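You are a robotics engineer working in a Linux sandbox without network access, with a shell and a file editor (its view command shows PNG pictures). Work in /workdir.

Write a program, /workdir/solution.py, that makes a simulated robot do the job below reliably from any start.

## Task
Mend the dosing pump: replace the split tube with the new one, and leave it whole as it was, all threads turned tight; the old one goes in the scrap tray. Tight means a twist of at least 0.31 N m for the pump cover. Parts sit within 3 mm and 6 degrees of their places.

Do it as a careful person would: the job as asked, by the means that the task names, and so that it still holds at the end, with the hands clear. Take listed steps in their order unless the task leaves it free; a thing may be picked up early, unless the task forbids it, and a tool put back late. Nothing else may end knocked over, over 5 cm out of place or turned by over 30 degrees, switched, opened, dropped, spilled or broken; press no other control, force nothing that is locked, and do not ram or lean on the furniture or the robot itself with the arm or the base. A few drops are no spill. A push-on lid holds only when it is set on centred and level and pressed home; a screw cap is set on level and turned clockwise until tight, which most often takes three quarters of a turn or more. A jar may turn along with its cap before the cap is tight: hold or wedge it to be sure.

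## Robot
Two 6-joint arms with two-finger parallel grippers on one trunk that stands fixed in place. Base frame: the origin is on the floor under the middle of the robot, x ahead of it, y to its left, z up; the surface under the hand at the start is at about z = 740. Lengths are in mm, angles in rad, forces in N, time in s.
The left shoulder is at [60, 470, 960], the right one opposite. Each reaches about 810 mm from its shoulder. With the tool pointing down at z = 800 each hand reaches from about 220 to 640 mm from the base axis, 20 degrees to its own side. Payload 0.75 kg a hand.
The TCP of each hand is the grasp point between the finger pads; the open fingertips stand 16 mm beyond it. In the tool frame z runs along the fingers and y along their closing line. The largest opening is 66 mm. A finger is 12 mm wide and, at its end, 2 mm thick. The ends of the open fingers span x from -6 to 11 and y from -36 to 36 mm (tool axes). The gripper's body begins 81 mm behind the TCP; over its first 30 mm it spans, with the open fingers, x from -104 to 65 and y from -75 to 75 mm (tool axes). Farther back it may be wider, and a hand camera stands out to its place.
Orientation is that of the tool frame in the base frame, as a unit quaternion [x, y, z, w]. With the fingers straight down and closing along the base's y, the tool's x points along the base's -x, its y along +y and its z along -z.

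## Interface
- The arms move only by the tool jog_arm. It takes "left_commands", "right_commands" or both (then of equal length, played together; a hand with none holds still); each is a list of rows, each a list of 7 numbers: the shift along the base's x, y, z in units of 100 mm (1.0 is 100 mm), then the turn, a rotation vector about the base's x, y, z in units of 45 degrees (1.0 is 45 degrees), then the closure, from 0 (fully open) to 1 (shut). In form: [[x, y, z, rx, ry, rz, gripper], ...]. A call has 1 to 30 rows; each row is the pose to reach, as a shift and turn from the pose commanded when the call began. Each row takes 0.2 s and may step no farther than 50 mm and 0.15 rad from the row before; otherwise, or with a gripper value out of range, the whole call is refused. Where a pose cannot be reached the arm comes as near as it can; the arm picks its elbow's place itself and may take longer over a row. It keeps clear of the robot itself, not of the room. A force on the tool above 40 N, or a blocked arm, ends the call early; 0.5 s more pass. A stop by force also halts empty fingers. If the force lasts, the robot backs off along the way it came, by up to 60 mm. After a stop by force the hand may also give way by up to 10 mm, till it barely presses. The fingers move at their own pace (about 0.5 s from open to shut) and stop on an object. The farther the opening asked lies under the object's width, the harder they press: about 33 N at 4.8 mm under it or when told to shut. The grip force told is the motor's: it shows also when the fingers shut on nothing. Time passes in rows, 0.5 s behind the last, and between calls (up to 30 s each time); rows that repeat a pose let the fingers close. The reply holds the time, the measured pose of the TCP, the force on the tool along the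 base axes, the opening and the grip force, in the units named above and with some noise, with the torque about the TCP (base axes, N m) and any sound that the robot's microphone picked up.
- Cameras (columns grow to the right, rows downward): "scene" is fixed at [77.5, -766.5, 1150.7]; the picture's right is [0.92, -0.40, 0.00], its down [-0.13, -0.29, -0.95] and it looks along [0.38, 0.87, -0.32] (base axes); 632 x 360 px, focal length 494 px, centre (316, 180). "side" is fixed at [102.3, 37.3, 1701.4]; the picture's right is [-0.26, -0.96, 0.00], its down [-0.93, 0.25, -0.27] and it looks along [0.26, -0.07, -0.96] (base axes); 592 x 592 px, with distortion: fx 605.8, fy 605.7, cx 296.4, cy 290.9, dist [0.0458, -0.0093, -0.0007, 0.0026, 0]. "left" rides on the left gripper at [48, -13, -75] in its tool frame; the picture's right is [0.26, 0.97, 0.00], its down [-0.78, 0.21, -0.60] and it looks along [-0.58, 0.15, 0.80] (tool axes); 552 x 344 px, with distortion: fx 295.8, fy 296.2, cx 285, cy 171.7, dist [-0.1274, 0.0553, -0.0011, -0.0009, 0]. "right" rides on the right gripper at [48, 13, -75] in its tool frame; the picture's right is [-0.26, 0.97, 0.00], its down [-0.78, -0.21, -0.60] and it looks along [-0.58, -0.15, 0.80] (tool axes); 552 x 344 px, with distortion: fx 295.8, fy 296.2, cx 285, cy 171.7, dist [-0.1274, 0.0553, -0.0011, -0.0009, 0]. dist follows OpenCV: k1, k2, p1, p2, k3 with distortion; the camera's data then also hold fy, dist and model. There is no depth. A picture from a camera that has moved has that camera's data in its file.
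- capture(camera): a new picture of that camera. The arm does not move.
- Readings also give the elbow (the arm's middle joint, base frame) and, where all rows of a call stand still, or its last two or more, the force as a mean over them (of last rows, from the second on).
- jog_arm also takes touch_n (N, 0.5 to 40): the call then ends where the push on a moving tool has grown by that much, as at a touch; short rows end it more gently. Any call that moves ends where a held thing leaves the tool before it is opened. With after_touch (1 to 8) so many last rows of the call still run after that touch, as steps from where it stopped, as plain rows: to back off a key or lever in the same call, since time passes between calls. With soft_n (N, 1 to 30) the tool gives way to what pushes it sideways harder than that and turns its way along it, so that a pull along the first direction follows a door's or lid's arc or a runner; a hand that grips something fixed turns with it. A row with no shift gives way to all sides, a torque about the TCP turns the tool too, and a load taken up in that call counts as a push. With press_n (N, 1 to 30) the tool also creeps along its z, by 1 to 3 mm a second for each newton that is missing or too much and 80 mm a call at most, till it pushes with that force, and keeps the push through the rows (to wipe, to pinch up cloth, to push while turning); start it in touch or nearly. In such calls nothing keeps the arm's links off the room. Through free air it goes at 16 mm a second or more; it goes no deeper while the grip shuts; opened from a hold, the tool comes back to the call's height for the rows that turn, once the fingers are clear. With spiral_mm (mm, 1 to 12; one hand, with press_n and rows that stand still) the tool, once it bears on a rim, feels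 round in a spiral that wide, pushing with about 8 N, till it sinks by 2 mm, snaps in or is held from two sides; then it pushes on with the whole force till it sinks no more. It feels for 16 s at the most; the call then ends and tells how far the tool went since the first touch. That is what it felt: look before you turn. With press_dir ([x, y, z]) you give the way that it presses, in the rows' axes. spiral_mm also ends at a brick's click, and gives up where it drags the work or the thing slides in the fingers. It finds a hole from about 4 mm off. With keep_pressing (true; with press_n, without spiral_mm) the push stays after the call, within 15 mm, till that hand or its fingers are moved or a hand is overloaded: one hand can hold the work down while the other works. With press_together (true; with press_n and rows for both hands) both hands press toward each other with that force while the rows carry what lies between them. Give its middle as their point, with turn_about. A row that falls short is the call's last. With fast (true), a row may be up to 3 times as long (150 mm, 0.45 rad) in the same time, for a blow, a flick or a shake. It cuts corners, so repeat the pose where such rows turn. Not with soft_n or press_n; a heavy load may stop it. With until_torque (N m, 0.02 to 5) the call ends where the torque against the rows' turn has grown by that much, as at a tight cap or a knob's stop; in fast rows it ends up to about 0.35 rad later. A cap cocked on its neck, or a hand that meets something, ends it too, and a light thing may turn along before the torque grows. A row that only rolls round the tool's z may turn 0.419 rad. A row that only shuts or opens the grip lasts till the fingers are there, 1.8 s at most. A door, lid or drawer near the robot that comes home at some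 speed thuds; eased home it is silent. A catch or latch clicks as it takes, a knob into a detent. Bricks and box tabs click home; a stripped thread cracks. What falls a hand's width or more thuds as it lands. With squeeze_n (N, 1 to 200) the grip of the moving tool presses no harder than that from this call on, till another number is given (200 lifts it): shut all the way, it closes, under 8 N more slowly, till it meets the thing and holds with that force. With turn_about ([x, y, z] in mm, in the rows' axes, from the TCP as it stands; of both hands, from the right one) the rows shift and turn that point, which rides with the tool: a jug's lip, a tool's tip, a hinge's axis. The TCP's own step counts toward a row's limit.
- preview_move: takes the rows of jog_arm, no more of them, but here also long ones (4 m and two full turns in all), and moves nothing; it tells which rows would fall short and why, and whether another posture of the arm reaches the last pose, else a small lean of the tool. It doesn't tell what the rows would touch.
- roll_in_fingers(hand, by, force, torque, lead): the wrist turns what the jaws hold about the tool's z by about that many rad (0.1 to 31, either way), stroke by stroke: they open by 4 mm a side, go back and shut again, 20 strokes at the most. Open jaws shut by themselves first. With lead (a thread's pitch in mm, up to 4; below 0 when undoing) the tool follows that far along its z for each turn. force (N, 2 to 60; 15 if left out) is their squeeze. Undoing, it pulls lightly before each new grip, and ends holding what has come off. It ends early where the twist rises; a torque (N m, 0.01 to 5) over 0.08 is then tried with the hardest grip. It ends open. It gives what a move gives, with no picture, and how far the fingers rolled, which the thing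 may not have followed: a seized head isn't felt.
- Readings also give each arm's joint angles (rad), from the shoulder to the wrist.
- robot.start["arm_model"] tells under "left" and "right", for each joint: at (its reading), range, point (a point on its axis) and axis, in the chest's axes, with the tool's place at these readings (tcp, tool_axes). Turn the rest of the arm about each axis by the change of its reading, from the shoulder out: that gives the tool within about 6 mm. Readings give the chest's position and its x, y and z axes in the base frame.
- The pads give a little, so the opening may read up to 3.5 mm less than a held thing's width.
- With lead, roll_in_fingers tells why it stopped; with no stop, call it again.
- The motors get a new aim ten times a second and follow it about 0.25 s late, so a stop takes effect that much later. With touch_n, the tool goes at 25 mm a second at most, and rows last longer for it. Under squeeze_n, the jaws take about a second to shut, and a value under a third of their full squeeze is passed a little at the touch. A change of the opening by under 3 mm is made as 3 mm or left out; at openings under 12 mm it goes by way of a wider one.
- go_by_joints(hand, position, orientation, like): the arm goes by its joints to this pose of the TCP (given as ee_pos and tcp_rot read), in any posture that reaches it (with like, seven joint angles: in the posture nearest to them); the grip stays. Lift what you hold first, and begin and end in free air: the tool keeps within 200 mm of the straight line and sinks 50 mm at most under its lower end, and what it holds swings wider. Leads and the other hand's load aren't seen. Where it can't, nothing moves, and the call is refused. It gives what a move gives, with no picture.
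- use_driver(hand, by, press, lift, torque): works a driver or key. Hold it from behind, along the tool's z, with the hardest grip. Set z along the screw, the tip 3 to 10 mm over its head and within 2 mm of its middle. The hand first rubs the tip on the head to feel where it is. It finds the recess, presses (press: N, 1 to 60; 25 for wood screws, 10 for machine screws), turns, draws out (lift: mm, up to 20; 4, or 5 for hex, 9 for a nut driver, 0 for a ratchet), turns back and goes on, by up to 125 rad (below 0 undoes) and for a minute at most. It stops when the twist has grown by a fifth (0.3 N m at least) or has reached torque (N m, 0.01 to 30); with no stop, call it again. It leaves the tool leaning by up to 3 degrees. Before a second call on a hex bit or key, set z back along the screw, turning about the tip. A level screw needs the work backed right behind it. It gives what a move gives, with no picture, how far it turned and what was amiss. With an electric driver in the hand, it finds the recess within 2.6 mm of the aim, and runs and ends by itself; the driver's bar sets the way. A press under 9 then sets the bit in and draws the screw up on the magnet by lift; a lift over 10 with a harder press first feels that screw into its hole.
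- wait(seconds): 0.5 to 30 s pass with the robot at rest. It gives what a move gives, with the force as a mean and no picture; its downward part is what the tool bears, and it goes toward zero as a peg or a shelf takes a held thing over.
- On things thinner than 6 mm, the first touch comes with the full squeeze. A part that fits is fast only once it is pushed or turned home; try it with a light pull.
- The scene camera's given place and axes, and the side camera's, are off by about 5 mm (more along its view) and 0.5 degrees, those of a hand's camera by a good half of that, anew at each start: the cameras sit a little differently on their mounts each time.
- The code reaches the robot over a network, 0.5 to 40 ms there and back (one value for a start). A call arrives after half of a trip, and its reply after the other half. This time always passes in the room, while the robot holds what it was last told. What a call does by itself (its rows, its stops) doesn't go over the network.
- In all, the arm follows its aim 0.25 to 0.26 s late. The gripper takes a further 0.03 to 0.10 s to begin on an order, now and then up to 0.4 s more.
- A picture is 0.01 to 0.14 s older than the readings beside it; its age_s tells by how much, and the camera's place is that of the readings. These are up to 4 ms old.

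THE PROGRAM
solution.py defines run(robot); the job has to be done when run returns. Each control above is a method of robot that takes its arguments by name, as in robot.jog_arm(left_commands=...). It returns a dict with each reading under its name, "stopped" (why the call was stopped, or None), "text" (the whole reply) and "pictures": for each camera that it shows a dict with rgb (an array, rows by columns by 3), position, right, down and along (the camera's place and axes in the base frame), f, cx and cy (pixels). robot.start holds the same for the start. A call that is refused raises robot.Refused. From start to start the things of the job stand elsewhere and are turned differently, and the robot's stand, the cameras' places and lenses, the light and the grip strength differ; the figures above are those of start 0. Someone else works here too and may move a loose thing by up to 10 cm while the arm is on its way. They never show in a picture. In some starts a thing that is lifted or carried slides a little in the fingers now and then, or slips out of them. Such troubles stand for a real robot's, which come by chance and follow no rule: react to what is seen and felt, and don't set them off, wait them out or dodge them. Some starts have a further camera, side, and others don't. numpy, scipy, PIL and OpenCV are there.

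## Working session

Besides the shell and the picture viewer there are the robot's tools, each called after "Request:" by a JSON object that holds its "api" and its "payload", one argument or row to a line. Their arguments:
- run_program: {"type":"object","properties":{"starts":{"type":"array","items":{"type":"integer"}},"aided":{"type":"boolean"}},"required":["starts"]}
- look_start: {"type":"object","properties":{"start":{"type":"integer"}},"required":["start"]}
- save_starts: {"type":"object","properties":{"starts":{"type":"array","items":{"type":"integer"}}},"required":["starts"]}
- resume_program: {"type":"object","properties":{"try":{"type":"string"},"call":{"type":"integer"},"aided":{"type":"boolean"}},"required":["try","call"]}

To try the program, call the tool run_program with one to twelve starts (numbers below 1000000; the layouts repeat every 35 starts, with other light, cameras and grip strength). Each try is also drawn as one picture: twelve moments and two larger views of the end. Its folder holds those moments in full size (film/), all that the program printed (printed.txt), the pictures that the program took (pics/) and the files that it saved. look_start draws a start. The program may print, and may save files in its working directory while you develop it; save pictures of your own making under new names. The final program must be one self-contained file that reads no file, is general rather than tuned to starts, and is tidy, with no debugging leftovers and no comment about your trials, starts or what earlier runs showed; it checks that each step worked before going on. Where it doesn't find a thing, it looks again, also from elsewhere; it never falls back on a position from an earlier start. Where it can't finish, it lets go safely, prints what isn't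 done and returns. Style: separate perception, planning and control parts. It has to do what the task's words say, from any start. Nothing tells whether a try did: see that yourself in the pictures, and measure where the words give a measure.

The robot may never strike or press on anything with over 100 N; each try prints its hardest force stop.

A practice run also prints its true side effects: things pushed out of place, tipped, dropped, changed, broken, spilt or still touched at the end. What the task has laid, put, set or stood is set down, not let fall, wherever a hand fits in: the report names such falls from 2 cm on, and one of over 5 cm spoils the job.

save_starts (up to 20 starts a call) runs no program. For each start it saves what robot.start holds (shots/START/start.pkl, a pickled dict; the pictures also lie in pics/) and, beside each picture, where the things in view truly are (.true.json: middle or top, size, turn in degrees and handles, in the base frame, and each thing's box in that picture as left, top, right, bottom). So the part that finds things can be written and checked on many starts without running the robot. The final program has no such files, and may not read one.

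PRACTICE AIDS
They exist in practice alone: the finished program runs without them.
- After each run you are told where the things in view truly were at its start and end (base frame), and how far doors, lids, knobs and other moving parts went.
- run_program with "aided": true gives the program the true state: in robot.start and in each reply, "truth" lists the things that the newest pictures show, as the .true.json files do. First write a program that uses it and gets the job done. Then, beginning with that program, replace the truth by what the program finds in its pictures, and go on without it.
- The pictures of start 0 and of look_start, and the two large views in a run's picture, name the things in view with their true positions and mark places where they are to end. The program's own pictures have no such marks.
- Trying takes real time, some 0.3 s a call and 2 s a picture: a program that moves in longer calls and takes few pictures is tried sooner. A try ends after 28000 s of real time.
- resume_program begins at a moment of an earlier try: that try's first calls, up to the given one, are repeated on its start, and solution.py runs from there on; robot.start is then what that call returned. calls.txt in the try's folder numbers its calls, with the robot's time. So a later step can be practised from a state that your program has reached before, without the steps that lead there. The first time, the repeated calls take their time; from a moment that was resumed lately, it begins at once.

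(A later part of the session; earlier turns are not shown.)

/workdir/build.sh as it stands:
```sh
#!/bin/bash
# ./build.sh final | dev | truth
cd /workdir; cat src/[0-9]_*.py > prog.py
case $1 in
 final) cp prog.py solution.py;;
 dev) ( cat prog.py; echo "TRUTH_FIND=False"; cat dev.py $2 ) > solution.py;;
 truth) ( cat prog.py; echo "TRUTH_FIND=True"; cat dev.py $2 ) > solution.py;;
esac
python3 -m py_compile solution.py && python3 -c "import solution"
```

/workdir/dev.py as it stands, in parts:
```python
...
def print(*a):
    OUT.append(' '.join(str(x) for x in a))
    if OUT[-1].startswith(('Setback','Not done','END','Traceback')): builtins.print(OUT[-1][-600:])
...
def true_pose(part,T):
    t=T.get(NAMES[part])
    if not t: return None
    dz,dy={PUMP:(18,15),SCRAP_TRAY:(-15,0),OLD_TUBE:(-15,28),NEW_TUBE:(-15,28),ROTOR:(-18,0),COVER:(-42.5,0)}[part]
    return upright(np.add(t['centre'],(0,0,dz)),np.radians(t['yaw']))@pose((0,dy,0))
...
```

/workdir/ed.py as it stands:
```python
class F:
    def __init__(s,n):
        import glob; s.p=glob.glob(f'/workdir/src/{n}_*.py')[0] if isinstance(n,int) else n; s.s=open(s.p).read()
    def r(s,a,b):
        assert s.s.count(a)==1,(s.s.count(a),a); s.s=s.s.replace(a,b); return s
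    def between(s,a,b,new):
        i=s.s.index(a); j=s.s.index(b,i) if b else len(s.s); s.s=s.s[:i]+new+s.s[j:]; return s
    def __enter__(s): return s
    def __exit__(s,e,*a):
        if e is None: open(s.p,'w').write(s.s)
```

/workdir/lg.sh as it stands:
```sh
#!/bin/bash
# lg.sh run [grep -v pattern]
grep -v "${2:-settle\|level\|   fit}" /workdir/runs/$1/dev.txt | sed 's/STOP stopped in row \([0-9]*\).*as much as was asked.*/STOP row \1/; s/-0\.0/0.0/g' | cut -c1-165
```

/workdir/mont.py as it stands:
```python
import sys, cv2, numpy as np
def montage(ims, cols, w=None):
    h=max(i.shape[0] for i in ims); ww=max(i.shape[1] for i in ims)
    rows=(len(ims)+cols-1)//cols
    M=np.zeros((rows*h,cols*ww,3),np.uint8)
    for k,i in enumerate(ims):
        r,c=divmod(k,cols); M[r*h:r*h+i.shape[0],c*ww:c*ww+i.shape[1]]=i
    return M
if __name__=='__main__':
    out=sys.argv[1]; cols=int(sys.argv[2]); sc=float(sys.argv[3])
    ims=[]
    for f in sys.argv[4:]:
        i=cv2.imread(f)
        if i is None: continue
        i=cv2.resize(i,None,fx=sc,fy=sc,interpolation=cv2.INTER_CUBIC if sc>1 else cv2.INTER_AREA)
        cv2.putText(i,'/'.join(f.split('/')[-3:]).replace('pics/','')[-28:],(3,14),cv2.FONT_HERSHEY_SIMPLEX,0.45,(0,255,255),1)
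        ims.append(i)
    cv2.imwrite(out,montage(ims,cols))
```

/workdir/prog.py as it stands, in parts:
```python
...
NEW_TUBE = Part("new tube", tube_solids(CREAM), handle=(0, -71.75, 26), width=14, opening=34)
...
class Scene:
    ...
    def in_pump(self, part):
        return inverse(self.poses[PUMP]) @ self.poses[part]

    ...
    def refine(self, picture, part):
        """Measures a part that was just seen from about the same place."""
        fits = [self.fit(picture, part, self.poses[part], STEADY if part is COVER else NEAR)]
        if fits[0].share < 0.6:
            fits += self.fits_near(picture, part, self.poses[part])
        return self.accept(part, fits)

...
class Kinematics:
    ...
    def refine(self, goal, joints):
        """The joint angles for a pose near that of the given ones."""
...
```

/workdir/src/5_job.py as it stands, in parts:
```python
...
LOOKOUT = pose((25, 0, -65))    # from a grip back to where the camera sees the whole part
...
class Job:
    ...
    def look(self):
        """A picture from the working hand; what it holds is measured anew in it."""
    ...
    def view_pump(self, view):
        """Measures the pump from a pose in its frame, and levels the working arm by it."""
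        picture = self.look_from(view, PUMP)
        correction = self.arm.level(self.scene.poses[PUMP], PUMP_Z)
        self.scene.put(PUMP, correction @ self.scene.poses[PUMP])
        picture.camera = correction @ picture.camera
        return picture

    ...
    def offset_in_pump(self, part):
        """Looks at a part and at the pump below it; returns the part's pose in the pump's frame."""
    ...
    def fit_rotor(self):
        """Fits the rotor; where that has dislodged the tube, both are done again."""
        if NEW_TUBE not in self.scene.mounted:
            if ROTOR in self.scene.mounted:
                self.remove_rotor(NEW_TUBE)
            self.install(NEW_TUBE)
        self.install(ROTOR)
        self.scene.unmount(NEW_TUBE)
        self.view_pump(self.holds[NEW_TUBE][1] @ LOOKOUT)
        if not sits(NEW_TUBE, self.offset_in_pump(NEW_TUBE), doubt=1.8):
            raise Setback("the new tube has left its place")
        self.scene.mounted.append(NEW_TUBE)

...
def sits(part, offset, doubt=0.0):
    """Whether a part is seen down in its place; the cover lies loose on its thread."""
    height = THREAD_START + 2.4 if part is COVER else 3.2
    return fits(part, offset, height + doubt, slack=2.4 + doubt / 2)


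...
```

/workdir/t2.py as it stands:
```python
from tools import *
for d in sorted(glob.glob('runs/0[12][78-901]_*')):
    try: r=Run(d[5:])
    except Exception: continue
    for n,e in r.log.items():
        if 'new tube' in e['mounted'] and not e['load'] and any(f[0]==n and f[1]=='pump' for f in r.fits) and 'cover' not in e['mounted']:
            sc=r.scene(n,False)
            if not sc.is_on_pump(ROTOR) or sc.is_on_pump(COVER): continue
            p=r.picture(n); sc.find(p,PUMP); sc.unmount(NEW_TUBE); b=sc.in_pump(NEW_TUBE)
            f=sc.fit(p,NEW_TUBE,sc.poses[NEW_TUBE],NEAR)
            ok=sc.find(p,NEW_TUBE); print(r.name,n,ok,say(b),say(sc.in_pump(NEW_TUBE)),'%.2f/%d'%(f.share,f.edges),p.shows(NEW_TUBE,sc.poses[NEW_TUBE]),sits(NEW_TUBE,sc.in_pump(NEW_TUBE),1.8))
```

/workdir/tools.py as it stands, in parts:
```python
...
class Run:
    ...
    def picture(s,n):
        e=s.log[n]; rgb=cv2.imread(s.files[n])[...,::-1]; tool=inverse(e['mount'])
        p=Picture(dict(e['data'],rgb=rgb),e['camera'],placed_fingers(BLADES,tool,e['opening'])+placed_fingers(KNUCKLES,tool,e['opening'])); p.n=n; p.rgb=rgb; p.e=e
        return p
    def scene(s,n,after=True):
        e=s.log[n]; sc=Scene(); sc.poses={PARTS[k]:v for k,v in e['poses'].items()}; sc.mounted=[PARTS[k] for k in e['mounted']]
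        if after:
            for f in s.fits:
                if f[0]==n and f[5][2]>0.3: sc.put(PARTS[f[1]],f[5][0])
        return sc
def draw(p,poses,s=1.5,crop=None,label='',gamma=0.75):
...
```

```bash
cd /workdir; sed -i 's/OLD_TUBE:(-15,28),NEW_TUBE:(-15,28)/OLD_TUBE:(-15,27.1),NEW_TUBE:(-15,27.1)/' dev.py; grep -n "27.1\|(-15,28)" dev.py tools.py | cut -c1-80; cat > e1.py <<'E'
from ed import F
with F(5) as f:
    f.r('''        self.view_pump(self.holds[NEW_TUBE][1] @ LOOKOUT)
        if not sits(NEW_TUBE, self.offset_in_pump(NEW_TUBE), doubt=1.8):
''','''        if not (self.scene.refine(self.look(), NEW_TUBE) and sits(NEW_TUBE, self.scene.in_pump(NEW_TUBE), doubt=4)):
''')
E
python3 e1.py; ./build.sh dev; sed -i 's/ok=sc.find(p,NEW_TUBE)/ok=sc.refine(p,NEW_TUBE)/; s/,1.8))/,4))/' t2.py; python3 t2.py | awk '{print $1,$2,$3,$9,$10,$11,$12,$13,$14,$15,$16,$17}' | head -40
```

```text
dev.py:16:    dz,dy={PUMP:(18,15),SCRAP_TRAY:(-15,0),OLD_TUBE:(-15,27.1),NEW_TUB
tools.py:10:    dz,dy={PUMP:(18,15),SCRAP_TRAY:(-15,0),OLD_TUBE:(-15,28),NEW_TUB
017_start0 199 True (-0.2 1.9 2.3|0.1 -0.1 0.4) 0.80/157 True True 
017_start0 201 True (0.2 2.5 1.3|0.0 -0.1 -0.2) 0.78/130 True True 
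017_start23 253 True (0.2 2.8 1.7|-0.1 0.0 0.8) 0.75/150 True True 
017_start23 255 True (0.7 1.2 1.5|-0.1 0.0 -0.0) 0.69/147 True True 
017_start23 306 True (1.1 2.2 2.3|-0.1 0.0 0.1) 0.73/101 True True 
017_start23 309 True (0.3 -1.7 1.8|-0.1 0.0 0.4) 0.60/140 True True 
017_start23 367 True (1.2 2.3 2.1|-0.1 0.0 0.3) 0.71/107 True True 
018_start3 276 True (0.7 2.3 1.8|-0.4 -0.0 0.2) 0.77/127 True True 
018_start3 278 True (0.5 3.0 2.3|-0.4 -0.0 0.5) 0.75/144 True True 
018_start4 225 True (0.8 2.3 1.3|-0.2 -0.0 -0.3) 0.74/125 True True 
018_start4 228 True (1.0 1.4 0.9|-0.2 -0.0 -0.6) 0.68/127 True True 
020_start2 249 True (-0.3 -0.0 0.9|-0.1 -0.2 0.8) 0.85/161 True True 
020_start2 276 True (0.2 1.2 1.4|-0.1 -0.2 0.4) 0.74/148 True True 
020_start2 278 True (-0.0 1.5 1.6|-0.1 -0.2 0.7) 0.77/142 True True 
020_start2 291 True (-0.1 1.3 1.4|-0.1 -0.2 0.7) 0.79/140 True True 
020_start5 248 True (0.5 1.0 0.7|-0.7 0.1 -0.4) 0.77/107 True True 
020_start5 275 True (0.8 1.4 0.7|-0.7 0.1 -0.6) 0.78/116 True True 
020_start5 277 True (0.7 0.8 1.9|-0.7 0.1 -1.1) 0.70/128 True True 
020_start6 232 True (-0.6 1.6 2.3|-0.2 -0.1 -0.5) 0.65/153 True True 
020_start6 234 True (-0.3 1.3 1.3|-0.2 -0.1 -0.4) 0.70/123 True True 
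020_start6 249 True (-0.2 1.4 1.9|-0.2 -0.1 -0.8) 0.73/130 True True 
021_start1 228 True (0.4 3.1 1.2|-0.3 -0.1 -0.2) 0.74/134 True True 
021_start1 230 True (-0.0 3.2 1.7|-0.3 -0.1 0.2) 0.83/127 True True 
021_start15 205 True (0.7 -1.1 2.8|0.2 0.2 -0.6) 0.78/134 True True 
021_start15 207 True (0.6 1.3 2.1|0.2 0.2 -0.5) 0.70/154 True True 
021_start23 203 True (-0.2 2.2 1.2|0.1 -0.1 0.1) 0.65/164 True True 
021_start23 205 True (0.1 2.1 2.0|0.0 -0.1 -0.2) 0.78/148 True True 
021_start28 210 True (0.4 2.4 1.3|-0.3 0.1 -0.5) 0.71/145 True True 
021_start28 212 True (0.2 2.5 1.6|-0.3 0.0 -0.3) 0.75/133 True True 
```

```bash
cd /workdir; sed -i 's/(-15,28)/(-15,27.1)/g' tools.py; sed -i 's/            if ROTOR in self.scene.mounted:/            if self.scene.is_on_pump(ROTOR):/' src/5_job.py; ./build.sh dev
```

```text
(no output)
```

Request:
{"api": "run_program", "payload": {
  "starts": [29,32,19,39,26,20,25,30],
  "aided": true
}}

```text
start 29: the program ran to its end; ended at 462 s after 320 calls; force stops 0; side effects: none; picture: runs/022_start29/film.png
truly, at the start (base frame, mm): dosing pump middle [470.0, 42.0, 789.0], turned -90.0 degrees; new tube middle [451.0, 172.0, 760.0], turned -89.0 degrees; pump rotor middle [485.0, 42.0, 825.0], turned -90.0 degrees; pump cover middle [485.0, 42.0, 849.0], turned -90.0 degrees; split tube middle [458.0, 42.0, 822.0], turned -90.0 degrees; scrap tray top [512.0, -135.0, 749.0], turned -89.0 degrees; scrap tray middle [512.0, -135.0, 760.0], turned -89.0 degrees; service tray middle [520.0, 13.0, 748.0], turned -89.0 degrees; blue coupling middle [461.0, -391.0, 748.0], turned 0.0 degrees; red coupling middle [547.0, -381.0, 748.0], turned 0.0 degrees
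truly, at the end (base frame, mm): dosing pump middle [473.0, 40.0, 789.0], turned -90.0 degrees; new tube middle [462.0, 40.0, 822.0], turned -90.0 degrees; pump rotor middle [488.0, 40.0, 825.0], turned -91.0 degrees; pump cover middle [488.0, 40.0, 850.0], turned -85.0 degrees; split tube middle [514.0, -137.0, 764.0], turned -90.0 degrees; scrap tray top [514.0, -136.0, 749.0], turned -89.0 degrees; blue coupling middle [461.0, -391.0, 748.0], turned 0.0 degrees; red coupling middle [418.0, -501.0, 748.0], turned 0.0 degrees; black plug middle [375.0, -533.0, 748.0], turned 180.0 degrees; red coupling middle [547.0, -381.0, 748.0], turned 0.0 degrees; blue coupling middle [504.0, -551.0, 748.0], turned 0.0 degrees; scrap tray middle [514.0, -136.0, 760.0], turned -89.0 degrees; detergent pack middle [664.0, -404.0, 822.0], turned -90.0 degrees; blue hose middle [462.0, -625.0, 744.0]
END 320 calls 461.8 s; cpu 20 new tubeT(-0 1 0|t0 y0) rotorT(0 0 0|t0 y-1)

start 32: the program ran to its end; ended at 505 s after 350 calls; force stops 0; side effects: none; picture: runs/022_start32/film.png
truly, at the start (base frame, mm): dosing pump middle [418.0, 6.0, 789.0], turned -89.0 degrees; new tube middle [328.0, 132.0, 760.0], turned -87.0 degrees; pump rotor middle [433.0, 6.0, 825.0], turned -89.0 degrees; pump cover middle [433.0, 6.0, 849.0], turned -89.0 degrees; split tube middle [406.0, 6.0, 822.0], turned -89.0 degrees; scrap tray top [403.0, -172.0, 749.0], turned -87.0 degrees; scrap tray middle [403.0, -172.0, 760.0], turned -87.0 degrees; service tray middle [404.0, -23.0, 748.0], turned -87.0 degrees; pump leaflet middle [685.0, -14.0, 873.0], turned -87.0 degrees
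truly, at the end (base frame, mm): dosing pump middle [419.0, 5.0, 789.0], turned -89.0 degrees; new tube middle [408.0, 6.0, 822.0], turned -89.0 degrees; pump rotor middle [434.0, 6.0, 825.0], turned -90.0 degrees; pump cover middle [434.0, 5.0, 850.0], turned -84.0 degrees; split tube middle [404.0, -174.0, 764.0], turned -86.0 degrees; scrap tray top [403.0, -172.0, 749.0], turned -87.0 degrees; blue coupling middle [361.0, -491.0, 748.0], turned 0.0 degrees; scrap tray middle [403.0, -172.0, 760.0], turned -87.0 degrees; red coupling middle [447.0, -481.0, 748.0], turned 0.0 degrees; detergent pack middle [564.0, -505.0, 822.0], turned -90.0 degrees; red coupling middle [318.0, -601.0, 748.0], turned 0.0 degrees; black plug middle [275.0, -633.0, 748.0], turned 180.0 degrees; rinse aid pack middle [564.0, -606.0, 822.0], turned -90.0 degrees; blue coupling middle [404.0, -651.0, 748.0], turned 0.0 degrees; service tray middle [405.0, -24.0, 748.0], turned -87.0 degrees
Setback: the new tube is not where it was.
END 350 calls 505.4 s; cpu 21 new tubeT(-1 0 0|t0 y-0) rotorT(-1 0 0|t0 y-1)

start 19: the program ran to its end; ended at 447 s after 322 calls; force stops 0; side effects: none; picture: runs/022_start19/film.png
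truly, at the start (base frame, mm): dosing pump middle [372.0, 53.0, 789.0], turned -91.0 degrees; new tube middle [350.0, 186.0, 760.0], turned -93.0 degrees; pump rotor middle [387.0, 52.0, 825.0], turned -91.0 degrees; pump cover middle [387.0, 52.0, 849.0], turned -91.0 degrees; split tube middle [360.0, 53.0, 822.0], turned -91.0 degrees; scrap tray top [389.0, -125.0, 749.0], turned -93.0 degrees; scrap tray middle [389.0, -125.0, 760.0], turned -93.0 degrees; service tray middle [408.0, 22.0, 748.0], turned -93.0 degrees; pump leaflet middle [685.0, 109.0, 873.0], turned -89.0 degrees
truly, at the end (base frame, mm): dosing pump middle [373.0, 53.0, 789.0], turned -91.0 degrees; new tube middle [363.0, 52.0, 822.0], turned -90.0 degrees; pump rotor middle [389.0, 52.0, 825.0], turned -91.0 degrees; pump cover middle [388.0, 52.0, 850.0], turned -89.0 degrees; split tube middle [388.0, -132.0, 764.0], turned -94.0 degrees; scrap tray top [389.0, -126.0, 749.0], turned -93.0 degrees; blue coupling middle [361.0, -391.0, 748.0], turned 0.0 degrees; red coupling middle [318.0, -501.0, 748.0], turned 0.0 degrees; red coupling middle [447.0, -381.0, 748.0], turned 0.0 degrees; black plug middle [275.0, -533.0, 748.0], turned 180.0 degrees; detergent pack middle [564.0, -404.0, 822.0], turned -90.0 degrees; blue coupling middle [404.0, -551.0, 748.0], turned 0.0 degrees; rinse aid pack middle [564.0, -505.0, 822.0], turned -90.0 degrees; scrap tray middle [389.0, -126.0, 760.0], turned -93.0 degrees; blue hose middle [362.0, -625.0, 744.0]; red hose middle [447.0, -615.0, 744.0]
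Setback: the cover keeps moving.
END 322 calls 446.9 s; cpu 24 new tubeT(-0 2 0|t0 y0) rotorT(0 1 0|t0 y0)

start 39: the program ran to its end; ended at 412 s after 280 calls; force stops 0; side effects: none; picture: runs/022_start39/film.png
truly, at the start (base frame, mm): dosing pump middle [456.0, 82.0, 789.0], turned -91.0 degrees; new tube middle [407.0, 224.0, 760.0], turned -93.0 degrees; pump rotor middle [471.0, 81.0, 825.0], turned -91.0 degrees; pump cover middle [471.0, 81.0, 849.0], turned -91.0 degrees; split tube middle [444.0, 82.0, 822.0], turned -91.0 degrees; scrap tray top [446.0, -86.0, 749.0], turned -93.0 degrees; scrap tray middle [446.0, -86.0, 760.0], turned -93.0 degrees; service tray middle [465.0, 61.0, 748.0], turned -93.0 degrees; blue coupling middle [411.0, -391.0, 748.0], turned 0.0 degrees; red coupling middle [497.0, -381.0, 748.0], turned 0.0 degrees
truly, at the end (base frame, mm): dosing pump middle [457.0, 82.0, 789.0], turned -91.0 degrees; new tube middle [447.0, 81.0, 822.0], turned -90.0 degrees; pump rotor middle [472.0, 82.0, 825.0], turned -89.0 degrees; pump cover middle [472.0, 82.0, 850.0], turned -86.0 degrees; split tube middle [445.0, -87.0, 764.0], turned -93.0 degrees; scrap tray top [447.0, -87.0, 749.0], turned -93.0 degrees; blue coupling middle [411.0, -391.0, 748.0], turned 0.0 degrees; red coupling middle [368.0, -501.0, 748.0], turned 0.0 degrees; black plug middle [325.0, -533.0, 748.0], turned -180.0 degrees; red coupling middle [497.0, -381.0, 748.0], turned 0.0 degrees; detergent pack middle [615.0, -404.0, 822.0], turned -90.0 degrees; blue coupling middle [454.0, -551.0, 748.0], turned 0.0 degrees; scrap tray middle [447.0, -87.0, 760.0], turned -93.0 degrees; rinse aid pack middle [615.0,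 -505.0, 822.0], turned -90.0 degrees; blue hose middle [412.0, -625.0, 744.0]; red hose middle [497.0, -615.0, 744.0]
END 280 calls 412.4 s; cpu 20 new tubeT(1 2 0|t0 y1) rotorT(-0 -0 0|t0 y2)

start 26: the program ran to its end; ended at 413 s after 248 calls; force stops 0; side effects: none; picture: runs/022_start26/film.png
truly, at the start (base frame, mm): dosing pump middle [369.0, 68.0, 789.0], turned -79.0 degrees; new tube middle [353.0, 235.0, 760.0], turned -87.0 degrees; pump rotor middle [384.0, 71.0, 825.0], turned -79.0 degrees; pump cover middle [384.0, 71.0, 849.0], turned -79.0 degrees; split tube middle [357.0, 66.0, 822.0], turned -79.0 degrees; scrap tray top [400.0, -92.0, 749.0], turned -87.0 degrees; service tray middle [402.0, 56.0, 748.0], turned -87.0 degrees; scrap tray middle [400.0, -92.0, 760.0], turned -87.0 degrees; pump leaflet middle [691.0, 158.0, 873.0], turned -85.0 degrees; blue coupling middle [361.0, -341.0, 748.0], turned 0.0 degrees; red coupling middle [447.0, -331.0, 748.0], turned 0.0 degrees
truly, at the end (base frame, mm): dosing pump middle [369.0, 68.0, 789.0], turned -79.0 degrees; new tube middle [354.0, 234.0, 760.0], turned -87.0 degrees; pump rotor middle [338.0, 452.0, 758.0], turned -72.0 degrees; pump cover middle [393.0, 362.0, 763.0], turned -180.0 degrees; split tube middle [359.0, 66.0, 826.0], turned -73.0 degrees; scrap tray top [401.0, -93.0, 749.0], turned -87.0 degrees; blue coupling middle [361.0, -341.0, 748.0], turned 0.0 degrees; red coupling middle [318.0, -451.0, 748.0], turned 0.0 degrees; black plug middle [275.0, -483.0, 748.0], turned 180.0 degrees; red coupling middle [447.0, -331.0, 748.0], turned 0.0 degrees; blue coupling middle [404.0, -501.0, 748.0], turned 0.0 degrees; detergent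 pack middle [564.0, -355.0, 822.0], turned -90.0 degrees; rinse aid pack middle [564.0, -456.0, 822.0], turned -90.0 degrees; blue hose middle [362.0, -575.0, 744.0]; red hose middle [447.0, -565.0, 744.0]; scrap tray middle [401.0, -93.0, 760.0], turned -87.0 degrees
Setback: the split tube is not to be seen.
Setback: the split tube is not to be seen.
Setback: the split tube is not to be seen.
Setback: the split tube is not to be seen.
Not done: put the split tube in the scrap tray.
Not done: fit the new tube.
Not done: fit the rotor.
Not done: screw the cover on tight.
END 248 calls 412.9 s; cpu 44 new tubeT(-162 29 -62|t0 y-8) rotorT(-383 28 -67|t0 y7)

start 20: the program ran to its end; ended at 479 s after 327 calls; force stops 0; side effects: none; picture: runs/022_start20/film.png
truly, at the start (base frame, mm): dosing pump middle [369.0, -96.0, 789.0], turned -95.0 degrees; new tube middle [343.0, 39.0, 760.0], turned -92.0 degrees; pump rotor middle [384.0, -97.0, 825.0], turned -95.0 degrees; pump cover middle [384.0, -97.0, 849.0], turned -95.0 degrees; split tube middle [357.0, -95.0, 822.0], turned -95.0 degrees; scrap tray top [387.0, -271.0, 749.0], turned -92.0 degrees; scrap tray middle [387.0, -271.0, 760.0], turned -92.0 degrees; service tray middle [403.0, -124.0, 748.0], turned -92.0 degrees; red coupling middle [447.0, -481.0, 748.0], turned 0.0 degrees; detergent pack middle [564.0, -505.0, 822.0], turned -90.0 degrees; blue coupling middle [361.0, -491.0, 748.0], turned 0.0 degrees; pump leaflet middle [705.0, -90.0, 873.0], turned -98.0 degrees; rinse aid pack middle [564.0, -606.0, 822.0], turned -90.0 degrees; red coupling middle [318.0, -601.0, 748.0], turned 0.0 degrees
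truly, at the end (base frame, mm): dosing pump middle [370.0, -95.0, 789.0], turned -95.0 degrees; new tube middle [358.0, -94.0, 822.0], turned -96.0 degrees; pump rotor middle [384.0, -97.0, 825.0], turned -94.0 degrees; pump cover middle [384.0, -97.0, 850.0], turned -96.0 degrees; split tube middle [386.0, -277.0, 764.0], turned -91.0 degrees; scrap tray top [388.0, -275.0, 749.0], turned -90.0 degrees; scrap tray middle [388.0, -275.0, 760.0], turned -90.0 degrees; blue coupling middle [358.0, -492.0, 748.0], turned 2.0 degrees; red coupling middle [447.0, -481.0, 748.0], turned 0.0 degrees; service tray middle [404.0, -123.0, 748.0], turned -92.0 degrees; detergent pack middle [564.0, -505.0, 822.0], turned -90.0 degrees; red coupling middle [318.0, -601.0, 748.0], turned 0.0 degrees; black plug middle [275.0, -633.0, 748.0], turned 180.0 degrees; rinse aid pack middle [564.0, -606.0, 822.0], turned -90.0 degrees; blue coupling middle [404.0, -651.0, 748.0], turned 0.0 degrees
END 327 calls 479.0 s; cpu 32 new tubeT(0 1 0|t0 y-1) rotorT(1 0 0|t0 y1)

start 25: the program ran to its end; ended at 359 s after 230 calls; force stops 3, the hardest at 60 N; side effects: none; picture: runs/022_start25/film.png
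truly, at the start (base frame, mm): dosing pump middle [392.0, -18.0, 789.0], turned -99.0 degrees; new tube middle [337.0, 109.0, 760.0], turned -88.0 degrees; pump rotor middle [407.0, -20.0, 825.0], turned -99.0 degrees; pump cover middle [407.0, -20.0, 849.0], turned -99.0 degrees; split tube middle [380.0, -16.0, 822.0], turned -99.0 degrees; scrap tray top [407.0, -197.0, 749.0], turned -88.0 degrees; scrap tray middle [407.0, -197.0, 760.0], turned -88.0 degrees; service tray middle [411.0, -48.0, 748.0], turned -88.0 degrees; blue coupling middle [361.0, -391.0, 748.0], turned 0.0 degrees; red coupling middle [447.0, -381.0, 748.0], turned 0.0 degrees; detergent pack middle [565.0, -404.0, 822.0], turned -90.0 degrees
truly, at the end (base frame, mm): dosing pump middle [393.0, -18.0, 789.0], turned -99.0 degrees; new tube middle [380.0, -16.0, 822.0], turned -99.0 degrees; pump rotor middle [513.0, -313.0, 758.0], turned 82.0 degrees; pump cover middle [316.0, -332.0, 763.0], turned -2.0 degrees; split tube middle [421.0, -197.0, 764.0], turned -87.0 degrees; scrap tray top [407.0, -197.0, 749.0], turned -88.0 degrees; blue coupling middle [361.0, -391.0, 748.0], turned 0.0 degrees; red coupling middle [447.0, -381.0, 748.0], turned 0.0 degrees; red coupling middle [318.0, -501.0, 748.0], turned 0.0 degrees; scrap tray middle [407.0, -197.0, 760.0], turned -88.0 degrees; detergent pack middle [565.0, -406.0, 822.0], turned -90.0 degrees; black plug middle [275.0, -533.0, 748.0], turned -180.0 degrees; blue coupling middle [404.0, -551.0, 748.0], turned 0.0 degrees; rinse aid pack middle [565.0, -505.0, 822.0], turned -90.0 degrees; blue hose middle [362.0, -625.0, 744.0]; red hose middle [447.0, -615.0, 744.0]
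Setback: the rotor is not where it was.
Setback: the right hand met something.
Setback: the right hand met something.
Setback: the right hand met something.
Not done: fit the rotor.
Not done: screw the cover on tight.
END 230 calls 359.0 s; cpu 17 new tubeT(0 -1 0|t0 y-0) rotorT(273 150 -67|t0 y-179)

start 30: the program ran to its end; ended at 442 s after 295 calls; force stops 0; side effects: none; picture: runs/022_start30/film.png
truly, at the start (base frame, mm): dosing pump middle [428.0, -54.0, 789.0], turned -92.0 degrees; new tube middle [383.0, 75.0, 760.0], turned -89.0 degrees; pump rotor middle [443.0, -54.0, 825.0], turned -92.0 degrees; pump cover middle [443.0, -54.0, 849.0], turned -92.0 degrees; split tube middle [415.0, -53.0, 822.0], turned -92.0 degrees; scrap tray top [448.0, -232.0, 749.0], turned -89.0 degrees; service tray middle [454.0, -83.0, 748.0], turned -89.0 degrees; scrap tray middle [448.0, -232.0, 760.0], turned -89.0 degrees; blue coupling middle [411.0, -441.0, 748.0], turned 0.0 degrees; red coupling middle [497.0, -431.0, 748.0], turned 0.0 degrees; detergent pack middle [614.0, -454.0, 822.0], turned -90.0 degrees
truly, at the end (base frame, mm): dosing pump middle [429.0, -53.0, 789.0], turned -92.0 degrees; new tube middle [418.0, -53.0, 822.0], turned -92.0 degrees; pump rotor middle [444.0, -54.0, 825.0], turned -90.0 degrees; pump cover middle [444.0, -54.0, 850.0], turned -95.0 degrees; split tube middle [447.0, -234.0, 764.0], turned -89.0 degrees; scrap tray top [448.0, -231.0, 749.0], turned -89.0 degrees; blue coupling middle [411.0, -441.0, 748.0], turned 0.0 degrees; scrap tray middle [448.0, -231.0, 760.0], turned -89.0 degrees; red coupling middle [497.0, -431.0, 748.0], turned 0.0 degrees; red coupling middle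 [368.0, -551.0, 748.0], turned 0.0 degrees; black plug middle [325.0, -583.0, 748.0], turned 180.0 degrees; detergent pack middle [614.0, -454.0, 822.0], turned -90.0 degrees; blue coupling middle [454.0, -601.0, 748.0], turned 0.0 degrees; service tray middle [455.0, -83.0, 748.0], turned -89.0 degrees; rinse aid pack middle [614.0, -555.0, 822.0], turned -90.0 degrees
END 295 calls 441.9 s; cpu 22 new tubeT(0 1 0|t0 y0) rotorT(0 0 0|t0 y2)
```

```bash
cd /workdir; ./lg.sh 022_start26 "level" | sed -n '/take the cover off/,$p' | head -42; echo ======; ./lg.sh 022_start25 "level" | sed -n '/fit the new tube/,$p' | head -50;  ./lg.sh 022_start25 | grep "spot\|lower"
```

```text
Done: take the cover off.
   plan rotor left (0.0 0.0 37.0|0.0 0.0 -18.0) [520]
   fit80 pump 0.84/621 c0.54 (390.6 77.0 806.4|-0.1 0.5 -78.7) T(383.7 70.9 807|t0 y-79)
   fit80 rotor 0.97/114 c0.64 0.98/112 c0.65 (392.9 77.8 807.8|0.1 0.0 -79.6) T(384 71 807|t0 y-79)
   settle 1 tol 2.0 [0.5 1.  0.9] 0.1
   fit83 rotor 0.77/137 c0.45 (393.6 78.1 807.6|0.1 0.0 -79.6) T(384 71 807|t0 y-79)
   settle 2 tol 1.0 [-0.5  0.1  0.1] 0.2
[86] close_on l (393.9 78.1 844.3|0.0 0.1 -97.8) s521 F 9 -11 0 M 0.08 0.09 0.08 tw0.08 w 20.3
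   settle 2 tol 1.2 [ 0.6 -0.4  1.5] 0.3
   settle 1 tol 1.5 [-0.8 -1.  -1.1] 0.1
   fit93 rotor 0.90/129 c0.58 (392.2 80.2 828.7|1.2 -7.2 -79.3) T(381 72 828|t7 y-79)
      hung 0.21/187 c0.10 (-2.6 -0.6 21.7|7.1 -0.5 3.3)
      hung 0.58/130 c0.25 (0.1 0.8 1.4|1.1 -1.1 4.9)
   hangs False rotor (-2.4 -0.1 21.8|7.3 -0.2 -0.4) T(-2 -2 21|t7 y-0) tube T(-3 2 4|t8 y6)
   spot [345. 459.] room 57
   fit98 rotor 0.89/145 c0.47 (343.7 459.2 789.7|-0.2 0.2 -71.8) T(339 453 790|t1 y-72)
[101] STOP stopped in row 6 (left hand): the force on the tool changed 
[101] lower l (342.7 457.4 777.1|0.0 0.5 -89.9) s285 F -1 0 0 M 0.06 -0.21 0.03 tw0.03 w 20.1
Done: take the rotor out.
   plan split tube right (0.0 -71.8 26.0|0.0 15.0 0.0) [558, 446]
   anywhere107 split tube 0.93/28 c0.77 (380.1 47.9 750.8|-2.7 -0.1 -76.5) 0.84/31 c0.77 (379.1 48.0 745.5|0.0 0.0 -77.0) T(384.9 73.9 811|t8 y-73)
   fit107 split tube 0.51/281 c0.39 0.61/279 c0.45 0.84/31 c0.77 (379.1 48.0 745.5|0.0 0.0 -77.0) T(384.9 73.9 811|t8 y-73)
   anywhere110 split tube T(384.9 73.9 811|t8 y-73)
   fit110 split tube 0.00/0 c0.00 0.00/0 c0.00 NOT SEEN T(384.9 73.9 811|t8 y-73)
   anywhere115 split tube T(384.9 73.9 811|t8 y-73)
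   fit115 split tube 0.00/0 c0.00 0.00/0 c0.00 NOT SEEN T(384.9 73.9 811|t8 y-73)
   anywhere117 split tube T(384.9 73.9 811|t8 y-73)
   fit117 split tube 0.00/0 c0.00 0.00/0 c0.00 NOT SEEN T(384.9 73.9 811|t8 y-73)
   anywhere119 split tube T(384.9 73.9 811|t8 y-73)
   fit119 split tube 0.00/31 c0.00 0.00/31 c0.00 NOT SEEN T(384.9 73.9 811|t8 y-73)
   anywhere121 split tube T(384.9 73.9 811|t8 y-73)
   fit121 split tube 0.00/28 c0.00 0.00/28 c0.00 NOT SEEN T(384.9 73.9 811|t8 y-73)
   anywhere124 split tube T(384.9 73.9 811|t8 y-73)
   fit124 split tube 0.00/0 c0.00 0.00/0 c0.00 NOT SEEN T(384.9 73.9 811|t8 y-73)
   anywhere126 split tube T(384.9 73.9 811|t8 y-73)
   fit126 split tube 0.00/32 c0.00 0.00/32 c0.00 NOT SEEN T(384.9 73.9 811|t8 y-73)
   anywhere129 split tube T(384.9 73.9 811|t8 y-73)
   fit129 split tube 0.00/0 c0.00 0.00/0 c0.00 NOT SEEN T(384.9 73.9 811|t8 y-73)
   anywhere131 split tube T(384.9 73.9 811|t8 y-73)
   fit131 split tube 0.00/34 c0.00 0.00/34 c0.00 NOT SEEN T(384.9 73.9 811|t8 y-73)
   anywhere133 split tube T(384.9 73.9 811|t8 y-73)
   fit133 split tube 0.00/0 c0.00 0.00/0 c0.00 NOT SEEN T(384.9 73.9 811|t8 y-73)
======
Done: fit the new tube.
   plan rotor right (0.0 0.0 37.0|-3.1 9.5 18.0) [401, 563]
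   fit165 pump 0.89/708 c0.50 (402.4 -21.4 806.8|-0.2 0.1 -96.6) T(407.8 -20.3 807|t0 y-99)
   plan rotor right (0.0 0.0 37.0|-3.1 9.5 18.0) [401, 549]
   fit169 rotor 0.90/132 c0.43 0.90/132 c0.43 (413.7 -312.1 740.6|0.0 0.0 74.9) T(420 -311 740|t0 y73)
   settle 1 tol 2.0 [0.2 1.5 1.1] 0.4
   fit172 rotor 0.00/154 c0.01 0.08/146 c0.01 0.07/149 c0.01 NOT SEEN T(503 -313 740|t0 y82)
Setback: the rotor is not where it was.
   plan rotor right (0.0 0.0 37.0|-3.1 9.5 18.0) [401, 549]
   fit178 pump 0.90/601 c0.46 (402.8 -19.9 806.6|0.1 0.1 -96.9) T(407.8 -20.3 807|t0 y-99)
   plan rotor right (0.0 0.0 37.0|-3.1 9.5 18.0) [401, 549]
   anywhere182 rotor T(513 -313 740|t0 y82)
   fit182 rotor 0.06/129 c0.01 0.08/132 c0.01 NOT SEEN T(513 -313 740|t0 y82)
   anywhere185 rotor 0.86/58 c0.28 (502.4 -306.8 740.2|0.0 0.0 -96.2) 0.86/58 c0.27 (502.1 -306.6 740.4|1.1 0.8 -95.9) T(513 -313 740|t0 y82)
   fit185 rotor 0.10/72 c0.01 0.10/70 c0.01 0.86/58 c0.28 (502.4 -306.8 740.2|0.0 0.0 83.8) T(513 -313 740|t0 y82)
   fit188 rotor 0.93/138 c0.44 0.93/138 c0.44 (507.6 -314.7 740.2|0.0 0.0 84.8) T(513 -313 740|t0 y82)
   plan rotor right (0.0 0.0 37.0|-3.1 9.5 18.0) [479, 549]
   fit192 rotor 0.92/132 c0.44 0.92/134 c0.43 (507.3 -314.9 740.2|0.0 0.0 85.1) T(513 -313 740|t0 y82)
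   settle 2 tol 2.0 [ -3.1  12.5 -25.5] 1.7
   fit196 rotor 0.91/130 c0.38 (507.6 -314.7 740.2|0.0 0.0 85.1) T(513 -313 740|t0 y82)
[197] STOP stopped in row 4 (right hand): the force on the tool passed its limit at 56 N (the readings are from after the stop); the commanded pose is now the measur
Setback: the right hand met something.
   plan rotor right (0.0 0.0 37.0|-3.1 9.5 18.0) [478, 549]
   fit203 pump 0.89/628 c0.46 (403.0 -20.3 806.7|0.0 -0.1 -96.9) T(407.8 -20.3 807|t0 y-99)
   plan rotor right (0.0 0.0 37.0|-3.1 9.5 18.0) [478, 548]
   anywhere207 rotor 0.70/131 c0.34 (506.9 -314.6 740.3|-0.3 0.1 83.9) 0.69/131 c0.33 (506.9 -314.6 740.3|-0.2 0.0 -96.0) T(513 -313 740|t0 y82)
   fit207 rotor 0.67/131 c0.33 0.70/131 c0.34 0.69/131 c0.33 (506.9 -314.6 740.3|0.0 0.0 82.2) T(513 -313 740|t0 y82)
   settle 2 tol 2.0 [ -6.5  10.5 -25.3] 2.0
   fit211 rotor 0.93/130 c0.40 (507.4 -314.8 740.0|0.0 0.0 85.1) T(513 -313 740|t0 y82)
[212] STOP stopped in row 3 (right hand): the force on the tool passed its limit at 54 N (the readings are from after the stop); the commanded pose is now the measur
Setback: the right hand met something.
   plan rotor right (0.0 0.0 37.0|-3.1 9.5 18.0) [478, 548]
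   fit218 pump 0.89/622 c0.45 (402.8 -20.8 806.6|-0.1 0.1 -96.8) T(407.8 -20.3 807|t0 y-99)
   plan rotor right (0.0 0.0 37.0|-3.1 9.5 18.0) [478, 549]
   fit222 rotor 0.85/130 c0.40 0.85/130 c0.40 (507.4 -314.5 740.4|0.0 0.0 83.0) T(513 -313 740|t0 y82)
   settle 2 tol 2.0 [ -7.   12.3 -25.2] 2.1
   fit226 rotor 0.91/128 c0.41 (508.0 -314.4 740.1|0.0 0.0 83.2) T(513 -313 740|t0 y82)
[227] STOP stopped in row 3 (right hand): the force on the tool passed its limit at 60 N (the readings are from after the stop); the commanded pose is now the measur
Setback: the right hand met something.
Not done: fit the rotor.
Not done: screw the cover on tight.
END 230 calls 359.0 s; cpu 17 new tubeT(0 -1 0|t0 y-0) rotorT(273 150 -67|t0 y-179)
   spot [ 315. -330.] room 51
[57] lower r (315.4 -332.9 784.7|-0.2 0.1 179.5) s291 F -2 0 1 M 0.1 -0.16 0.03 tw0.03 w 11.2
   spot [ 414. -312.] room 37
[90] lower r (414.3 -313.5 778.0|-2.7 -0.7 90.6) s389 F 2 1 3 M 0.04 0.07 0.02 tw0.02 w 20.2
[112] lower r (372.2 -200.4 774.2|-0.7 1.1 -85.2) s417 F -2 -1 2 M 0.08 -0.12 0.0 tw0.00 w 14.1
```

```bash
cd /workdir; cat tools.py | sed -n 1,60p; python3 - <<'E'
from tools import *
r=Run('022_start25'); print(sorted(r.log)[:14]); print({k:(v['centre'],v.get('size')) for k,v in r.log[185]['truth'].items()})
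E
```

```text
import pickle,sys,glob,os,cv2,numpy as np
from prog import *
from mont import montage
np.set_printoptions(suppress=True,precision=2,linewidth=200)
PARTS={p.name:p for p in (PUMP,SCRAP_TRAY,OLD_TUBE,NEW_TUBE,ROTOR,COVER)}
NAMES={PUMP:'dosing pump',SCRAP_TRAY:'scrap tray',OLD_TUBE:'split tube',NEW_TUBE:'new tube',ROTOR:'pump rotor',COVER:'pump cover'}
def true_pose(part,T):
    t=T.get(NAMES[part])
    if not t: return None
    dz,dy={PUMP:(18,15),SCRAP_TRAY:(-15,0),OLD_TUBE:(-15,27.1),NEW_TUBE:(-15,27.1),ROTOR:(-18,0),COVER:(-42.5,0)}[part]
    return upright(np.add(t['centre'],(0,0,dz)),np.radians(t['yaw']))@pose((0,dy,0))
def say(m):
    l,y=lean_and_yaw(m); return '(%.1f %.1f %.1f|%.1f %.1f %.1f)'%(*m[:3,3],*np.degrees([l[0],l[1],y]))
class Run:
    def __init__(s,name):
        s.dir=glob.glob(f'runs/{name}')[0]; d=pickle.load(open(s.dir+'/log.pkl','rb')); s.log={e['n']:e for e in d['log']}; s.fits=d['fits']; s.moves=d['moves']; s.name=s.dir[5:]
        s.files=dict(zip(s.log,sorted((f for f in glob.glob(s.dir+'/pics/*.png') if '/000_' not in f),key=lambda f:int(os.path.basename(f).split('_')[0]))))
    def picture(s,n):
        e=s.log[n]; rgb=cv2.imread(s.files[n])[...,::-1]; tool=inverse(e['mount'])
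        p=Picture(dict(e['data'],rgb=rgb),e['camera'],placed_fingers(BLADES,tool,e['opening'])+placed_fingers(KNUCKLES,tool,e['opening'])); p.n=n; p.rgb=rgb; p.e=e
        return p
    def scene(s,n,after=True):
        e=s.log[n]; sc=Scene(); sc.poses={PARTS[k]:v for k,v in e['poses'].items()}; sc.mounted=[PARTS[k] for k in e['mounted']]
        if after:
            for f in s.fits:
                if f[0]==n and f[5][2]>0.3: sc.put(PARTS[f[1]],f[5][0])
        return sc
def draw(p,poses,s=1.5,crop=None,label='',gamma=0.75):
    rgb=p.shades@np.linalg.inv(OPPONENT).T
    im=cv2.resize(np.clip((np.clip(rgb,0,2)*0.85)**gamma*255,0,255).astype(np.uint8)[...,::-1],None,fx=s,fy=s,interpolation=cv2.INTER_CUBIC)
    bodies=[(k.shape,inverse(p.camera)@m) for k,m in poses.items()]
    for b in bodies:
        o=visible_outline(p,[b],[q for q in bodies if q is not b]+p.fingers)
        for q in (p.pixels(flat(o.points))+0.5)*s-0.5: cv2.circle(im,tuple(int(v) for v in np.round(q*16)),14,(0,255,0),-1,cv2.LINE_AA,4)
    if crop: x,y,w,h=[int(v*s) for v in crop]; im=im[y:y+h,x:x+w].copy()
    cv2.putText(im,label,(3,14),cv2.FONT_HERSHEY_SIMPLEX,0.5,(0,255,255),1)
    return im
if __name__=='__main__':
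    # tools.py cols scale [crop=x,y,w,h] run:n,n,n ...
    cols=int(sys.argv[1]); sc=float(sys.argv[2]); ims=[]; crop=None; raw=False
    for a in sys.argv[3:]:
        if a.startswith('crop='): crop=[int(v) for v in a[5:].split(',')]; continue
        if a=='raw': raw=not raw; continue
        name,ns=a.split(':'); r=Run(name)
        for n in map(int,ns.split(',')): ims.append(draw(r.picture(n),{} if raw else r.scene(n).poses,sc,crop,f'{r.name}:{n}'))
    cv2.imwrite('v/a.png',montage(ims,cols))
[3, 5, 8, 10, 13, 16, 18, 22, 37, 41, 50, 54, 64, 66]
{'dosing pump': ([393.0, -18.0, 789.0], [130.0, 145.0, 88.0]), 'new tube': ([380.0, -16.0, 822.0], [76.0, 129.0, 34.0]), 'pump rotor': ([513.0, -313.0, 758.0], [64.0, 64.0, 36.0]), 'pump cover': ([316.0, -332.0, 763.0], [95.0, 93.0, 47.0]), 'split tube': ([421.0, -197.0, 764.0], [76.0, 129.0, 34.0]), 'blue coupling': ([404.0, -551.0, 748.0], [17.0, 17.0, 51.0]), 'red coupling': ([318.0, -501.0, 748.0], [17.0, 17.0, 51.0]), 'detergent pack': ([565.0, -404.0, 822.0], [92.0, 119.0, 165.0]), 'scrap tray': ([407.0, -197.0, 760.0], [115.0, 210.0, 30.0]), 'black plug': ([275.0, -533.0, 748.0], [17.0, 17.0, 67.0]), 'rinse aid pack': ([565.0, -505.0, 822.0], [92.0, 119.0, 165.0]), 'blue hose': ([362.0, -625.0, 744.0], None), 'red hose': ([447.0, -615.0, 744.0], None)}
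```

```bash
cd /workdir; python3 tools.py 2 1.2 raw 022_start25:16,185 022_start20:16 022_start30:16
```

```text
Traceback (most recent call last):
  File "/workdir/tools.py", line 45, in <module>
    for n in map(int,ns.split(',')): ims.append(draw(r.picture(n),{} if raw else r.scene(n).poses,sc,crop,f'{r.name}:{n}'))
                                                     ~~~~~~~~~^^^
  File "/workdir/tools.py", line 19, in picture
    e=s.log[n]; rgb=cv2.imread(s.files[n])[...,::-1]; tool=inverse(e['mount'])
      ~~~~~^^^
KeyError: 16
```

View /workdir/v/a.png

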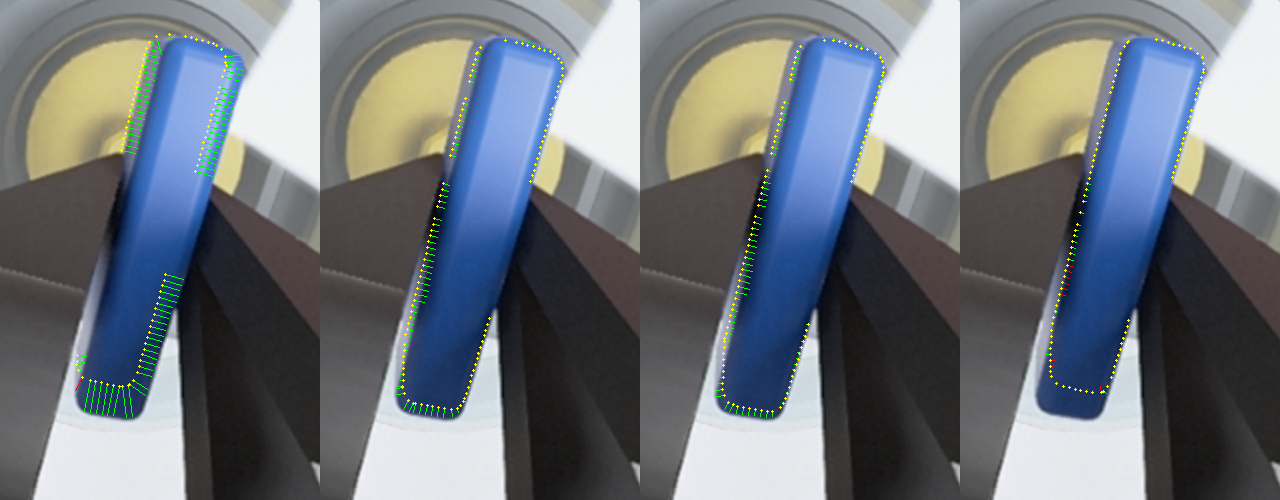

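```bash
cd /workdir; python3 - <<'E'
from tools import *
ims=[]
for name,k in (('022_start25',5),('022_start25',185),('022_start20',None),('022_start30',None)):
    r=Run(name); ns=sorted(r.log)
    if k!=185: k=[n for n in ns if not any(f[0]==n for f in r.fits)][0]
    print(name,k); ims.append(draw(r.picture(k),{},1.2,None,f'{name}:{k}'))
cv2.imwrite('v/a.png',montage(ims,2))
E
```

```text
022_start25 16
022_start25 185
022_start20 20
022_start30 16
```

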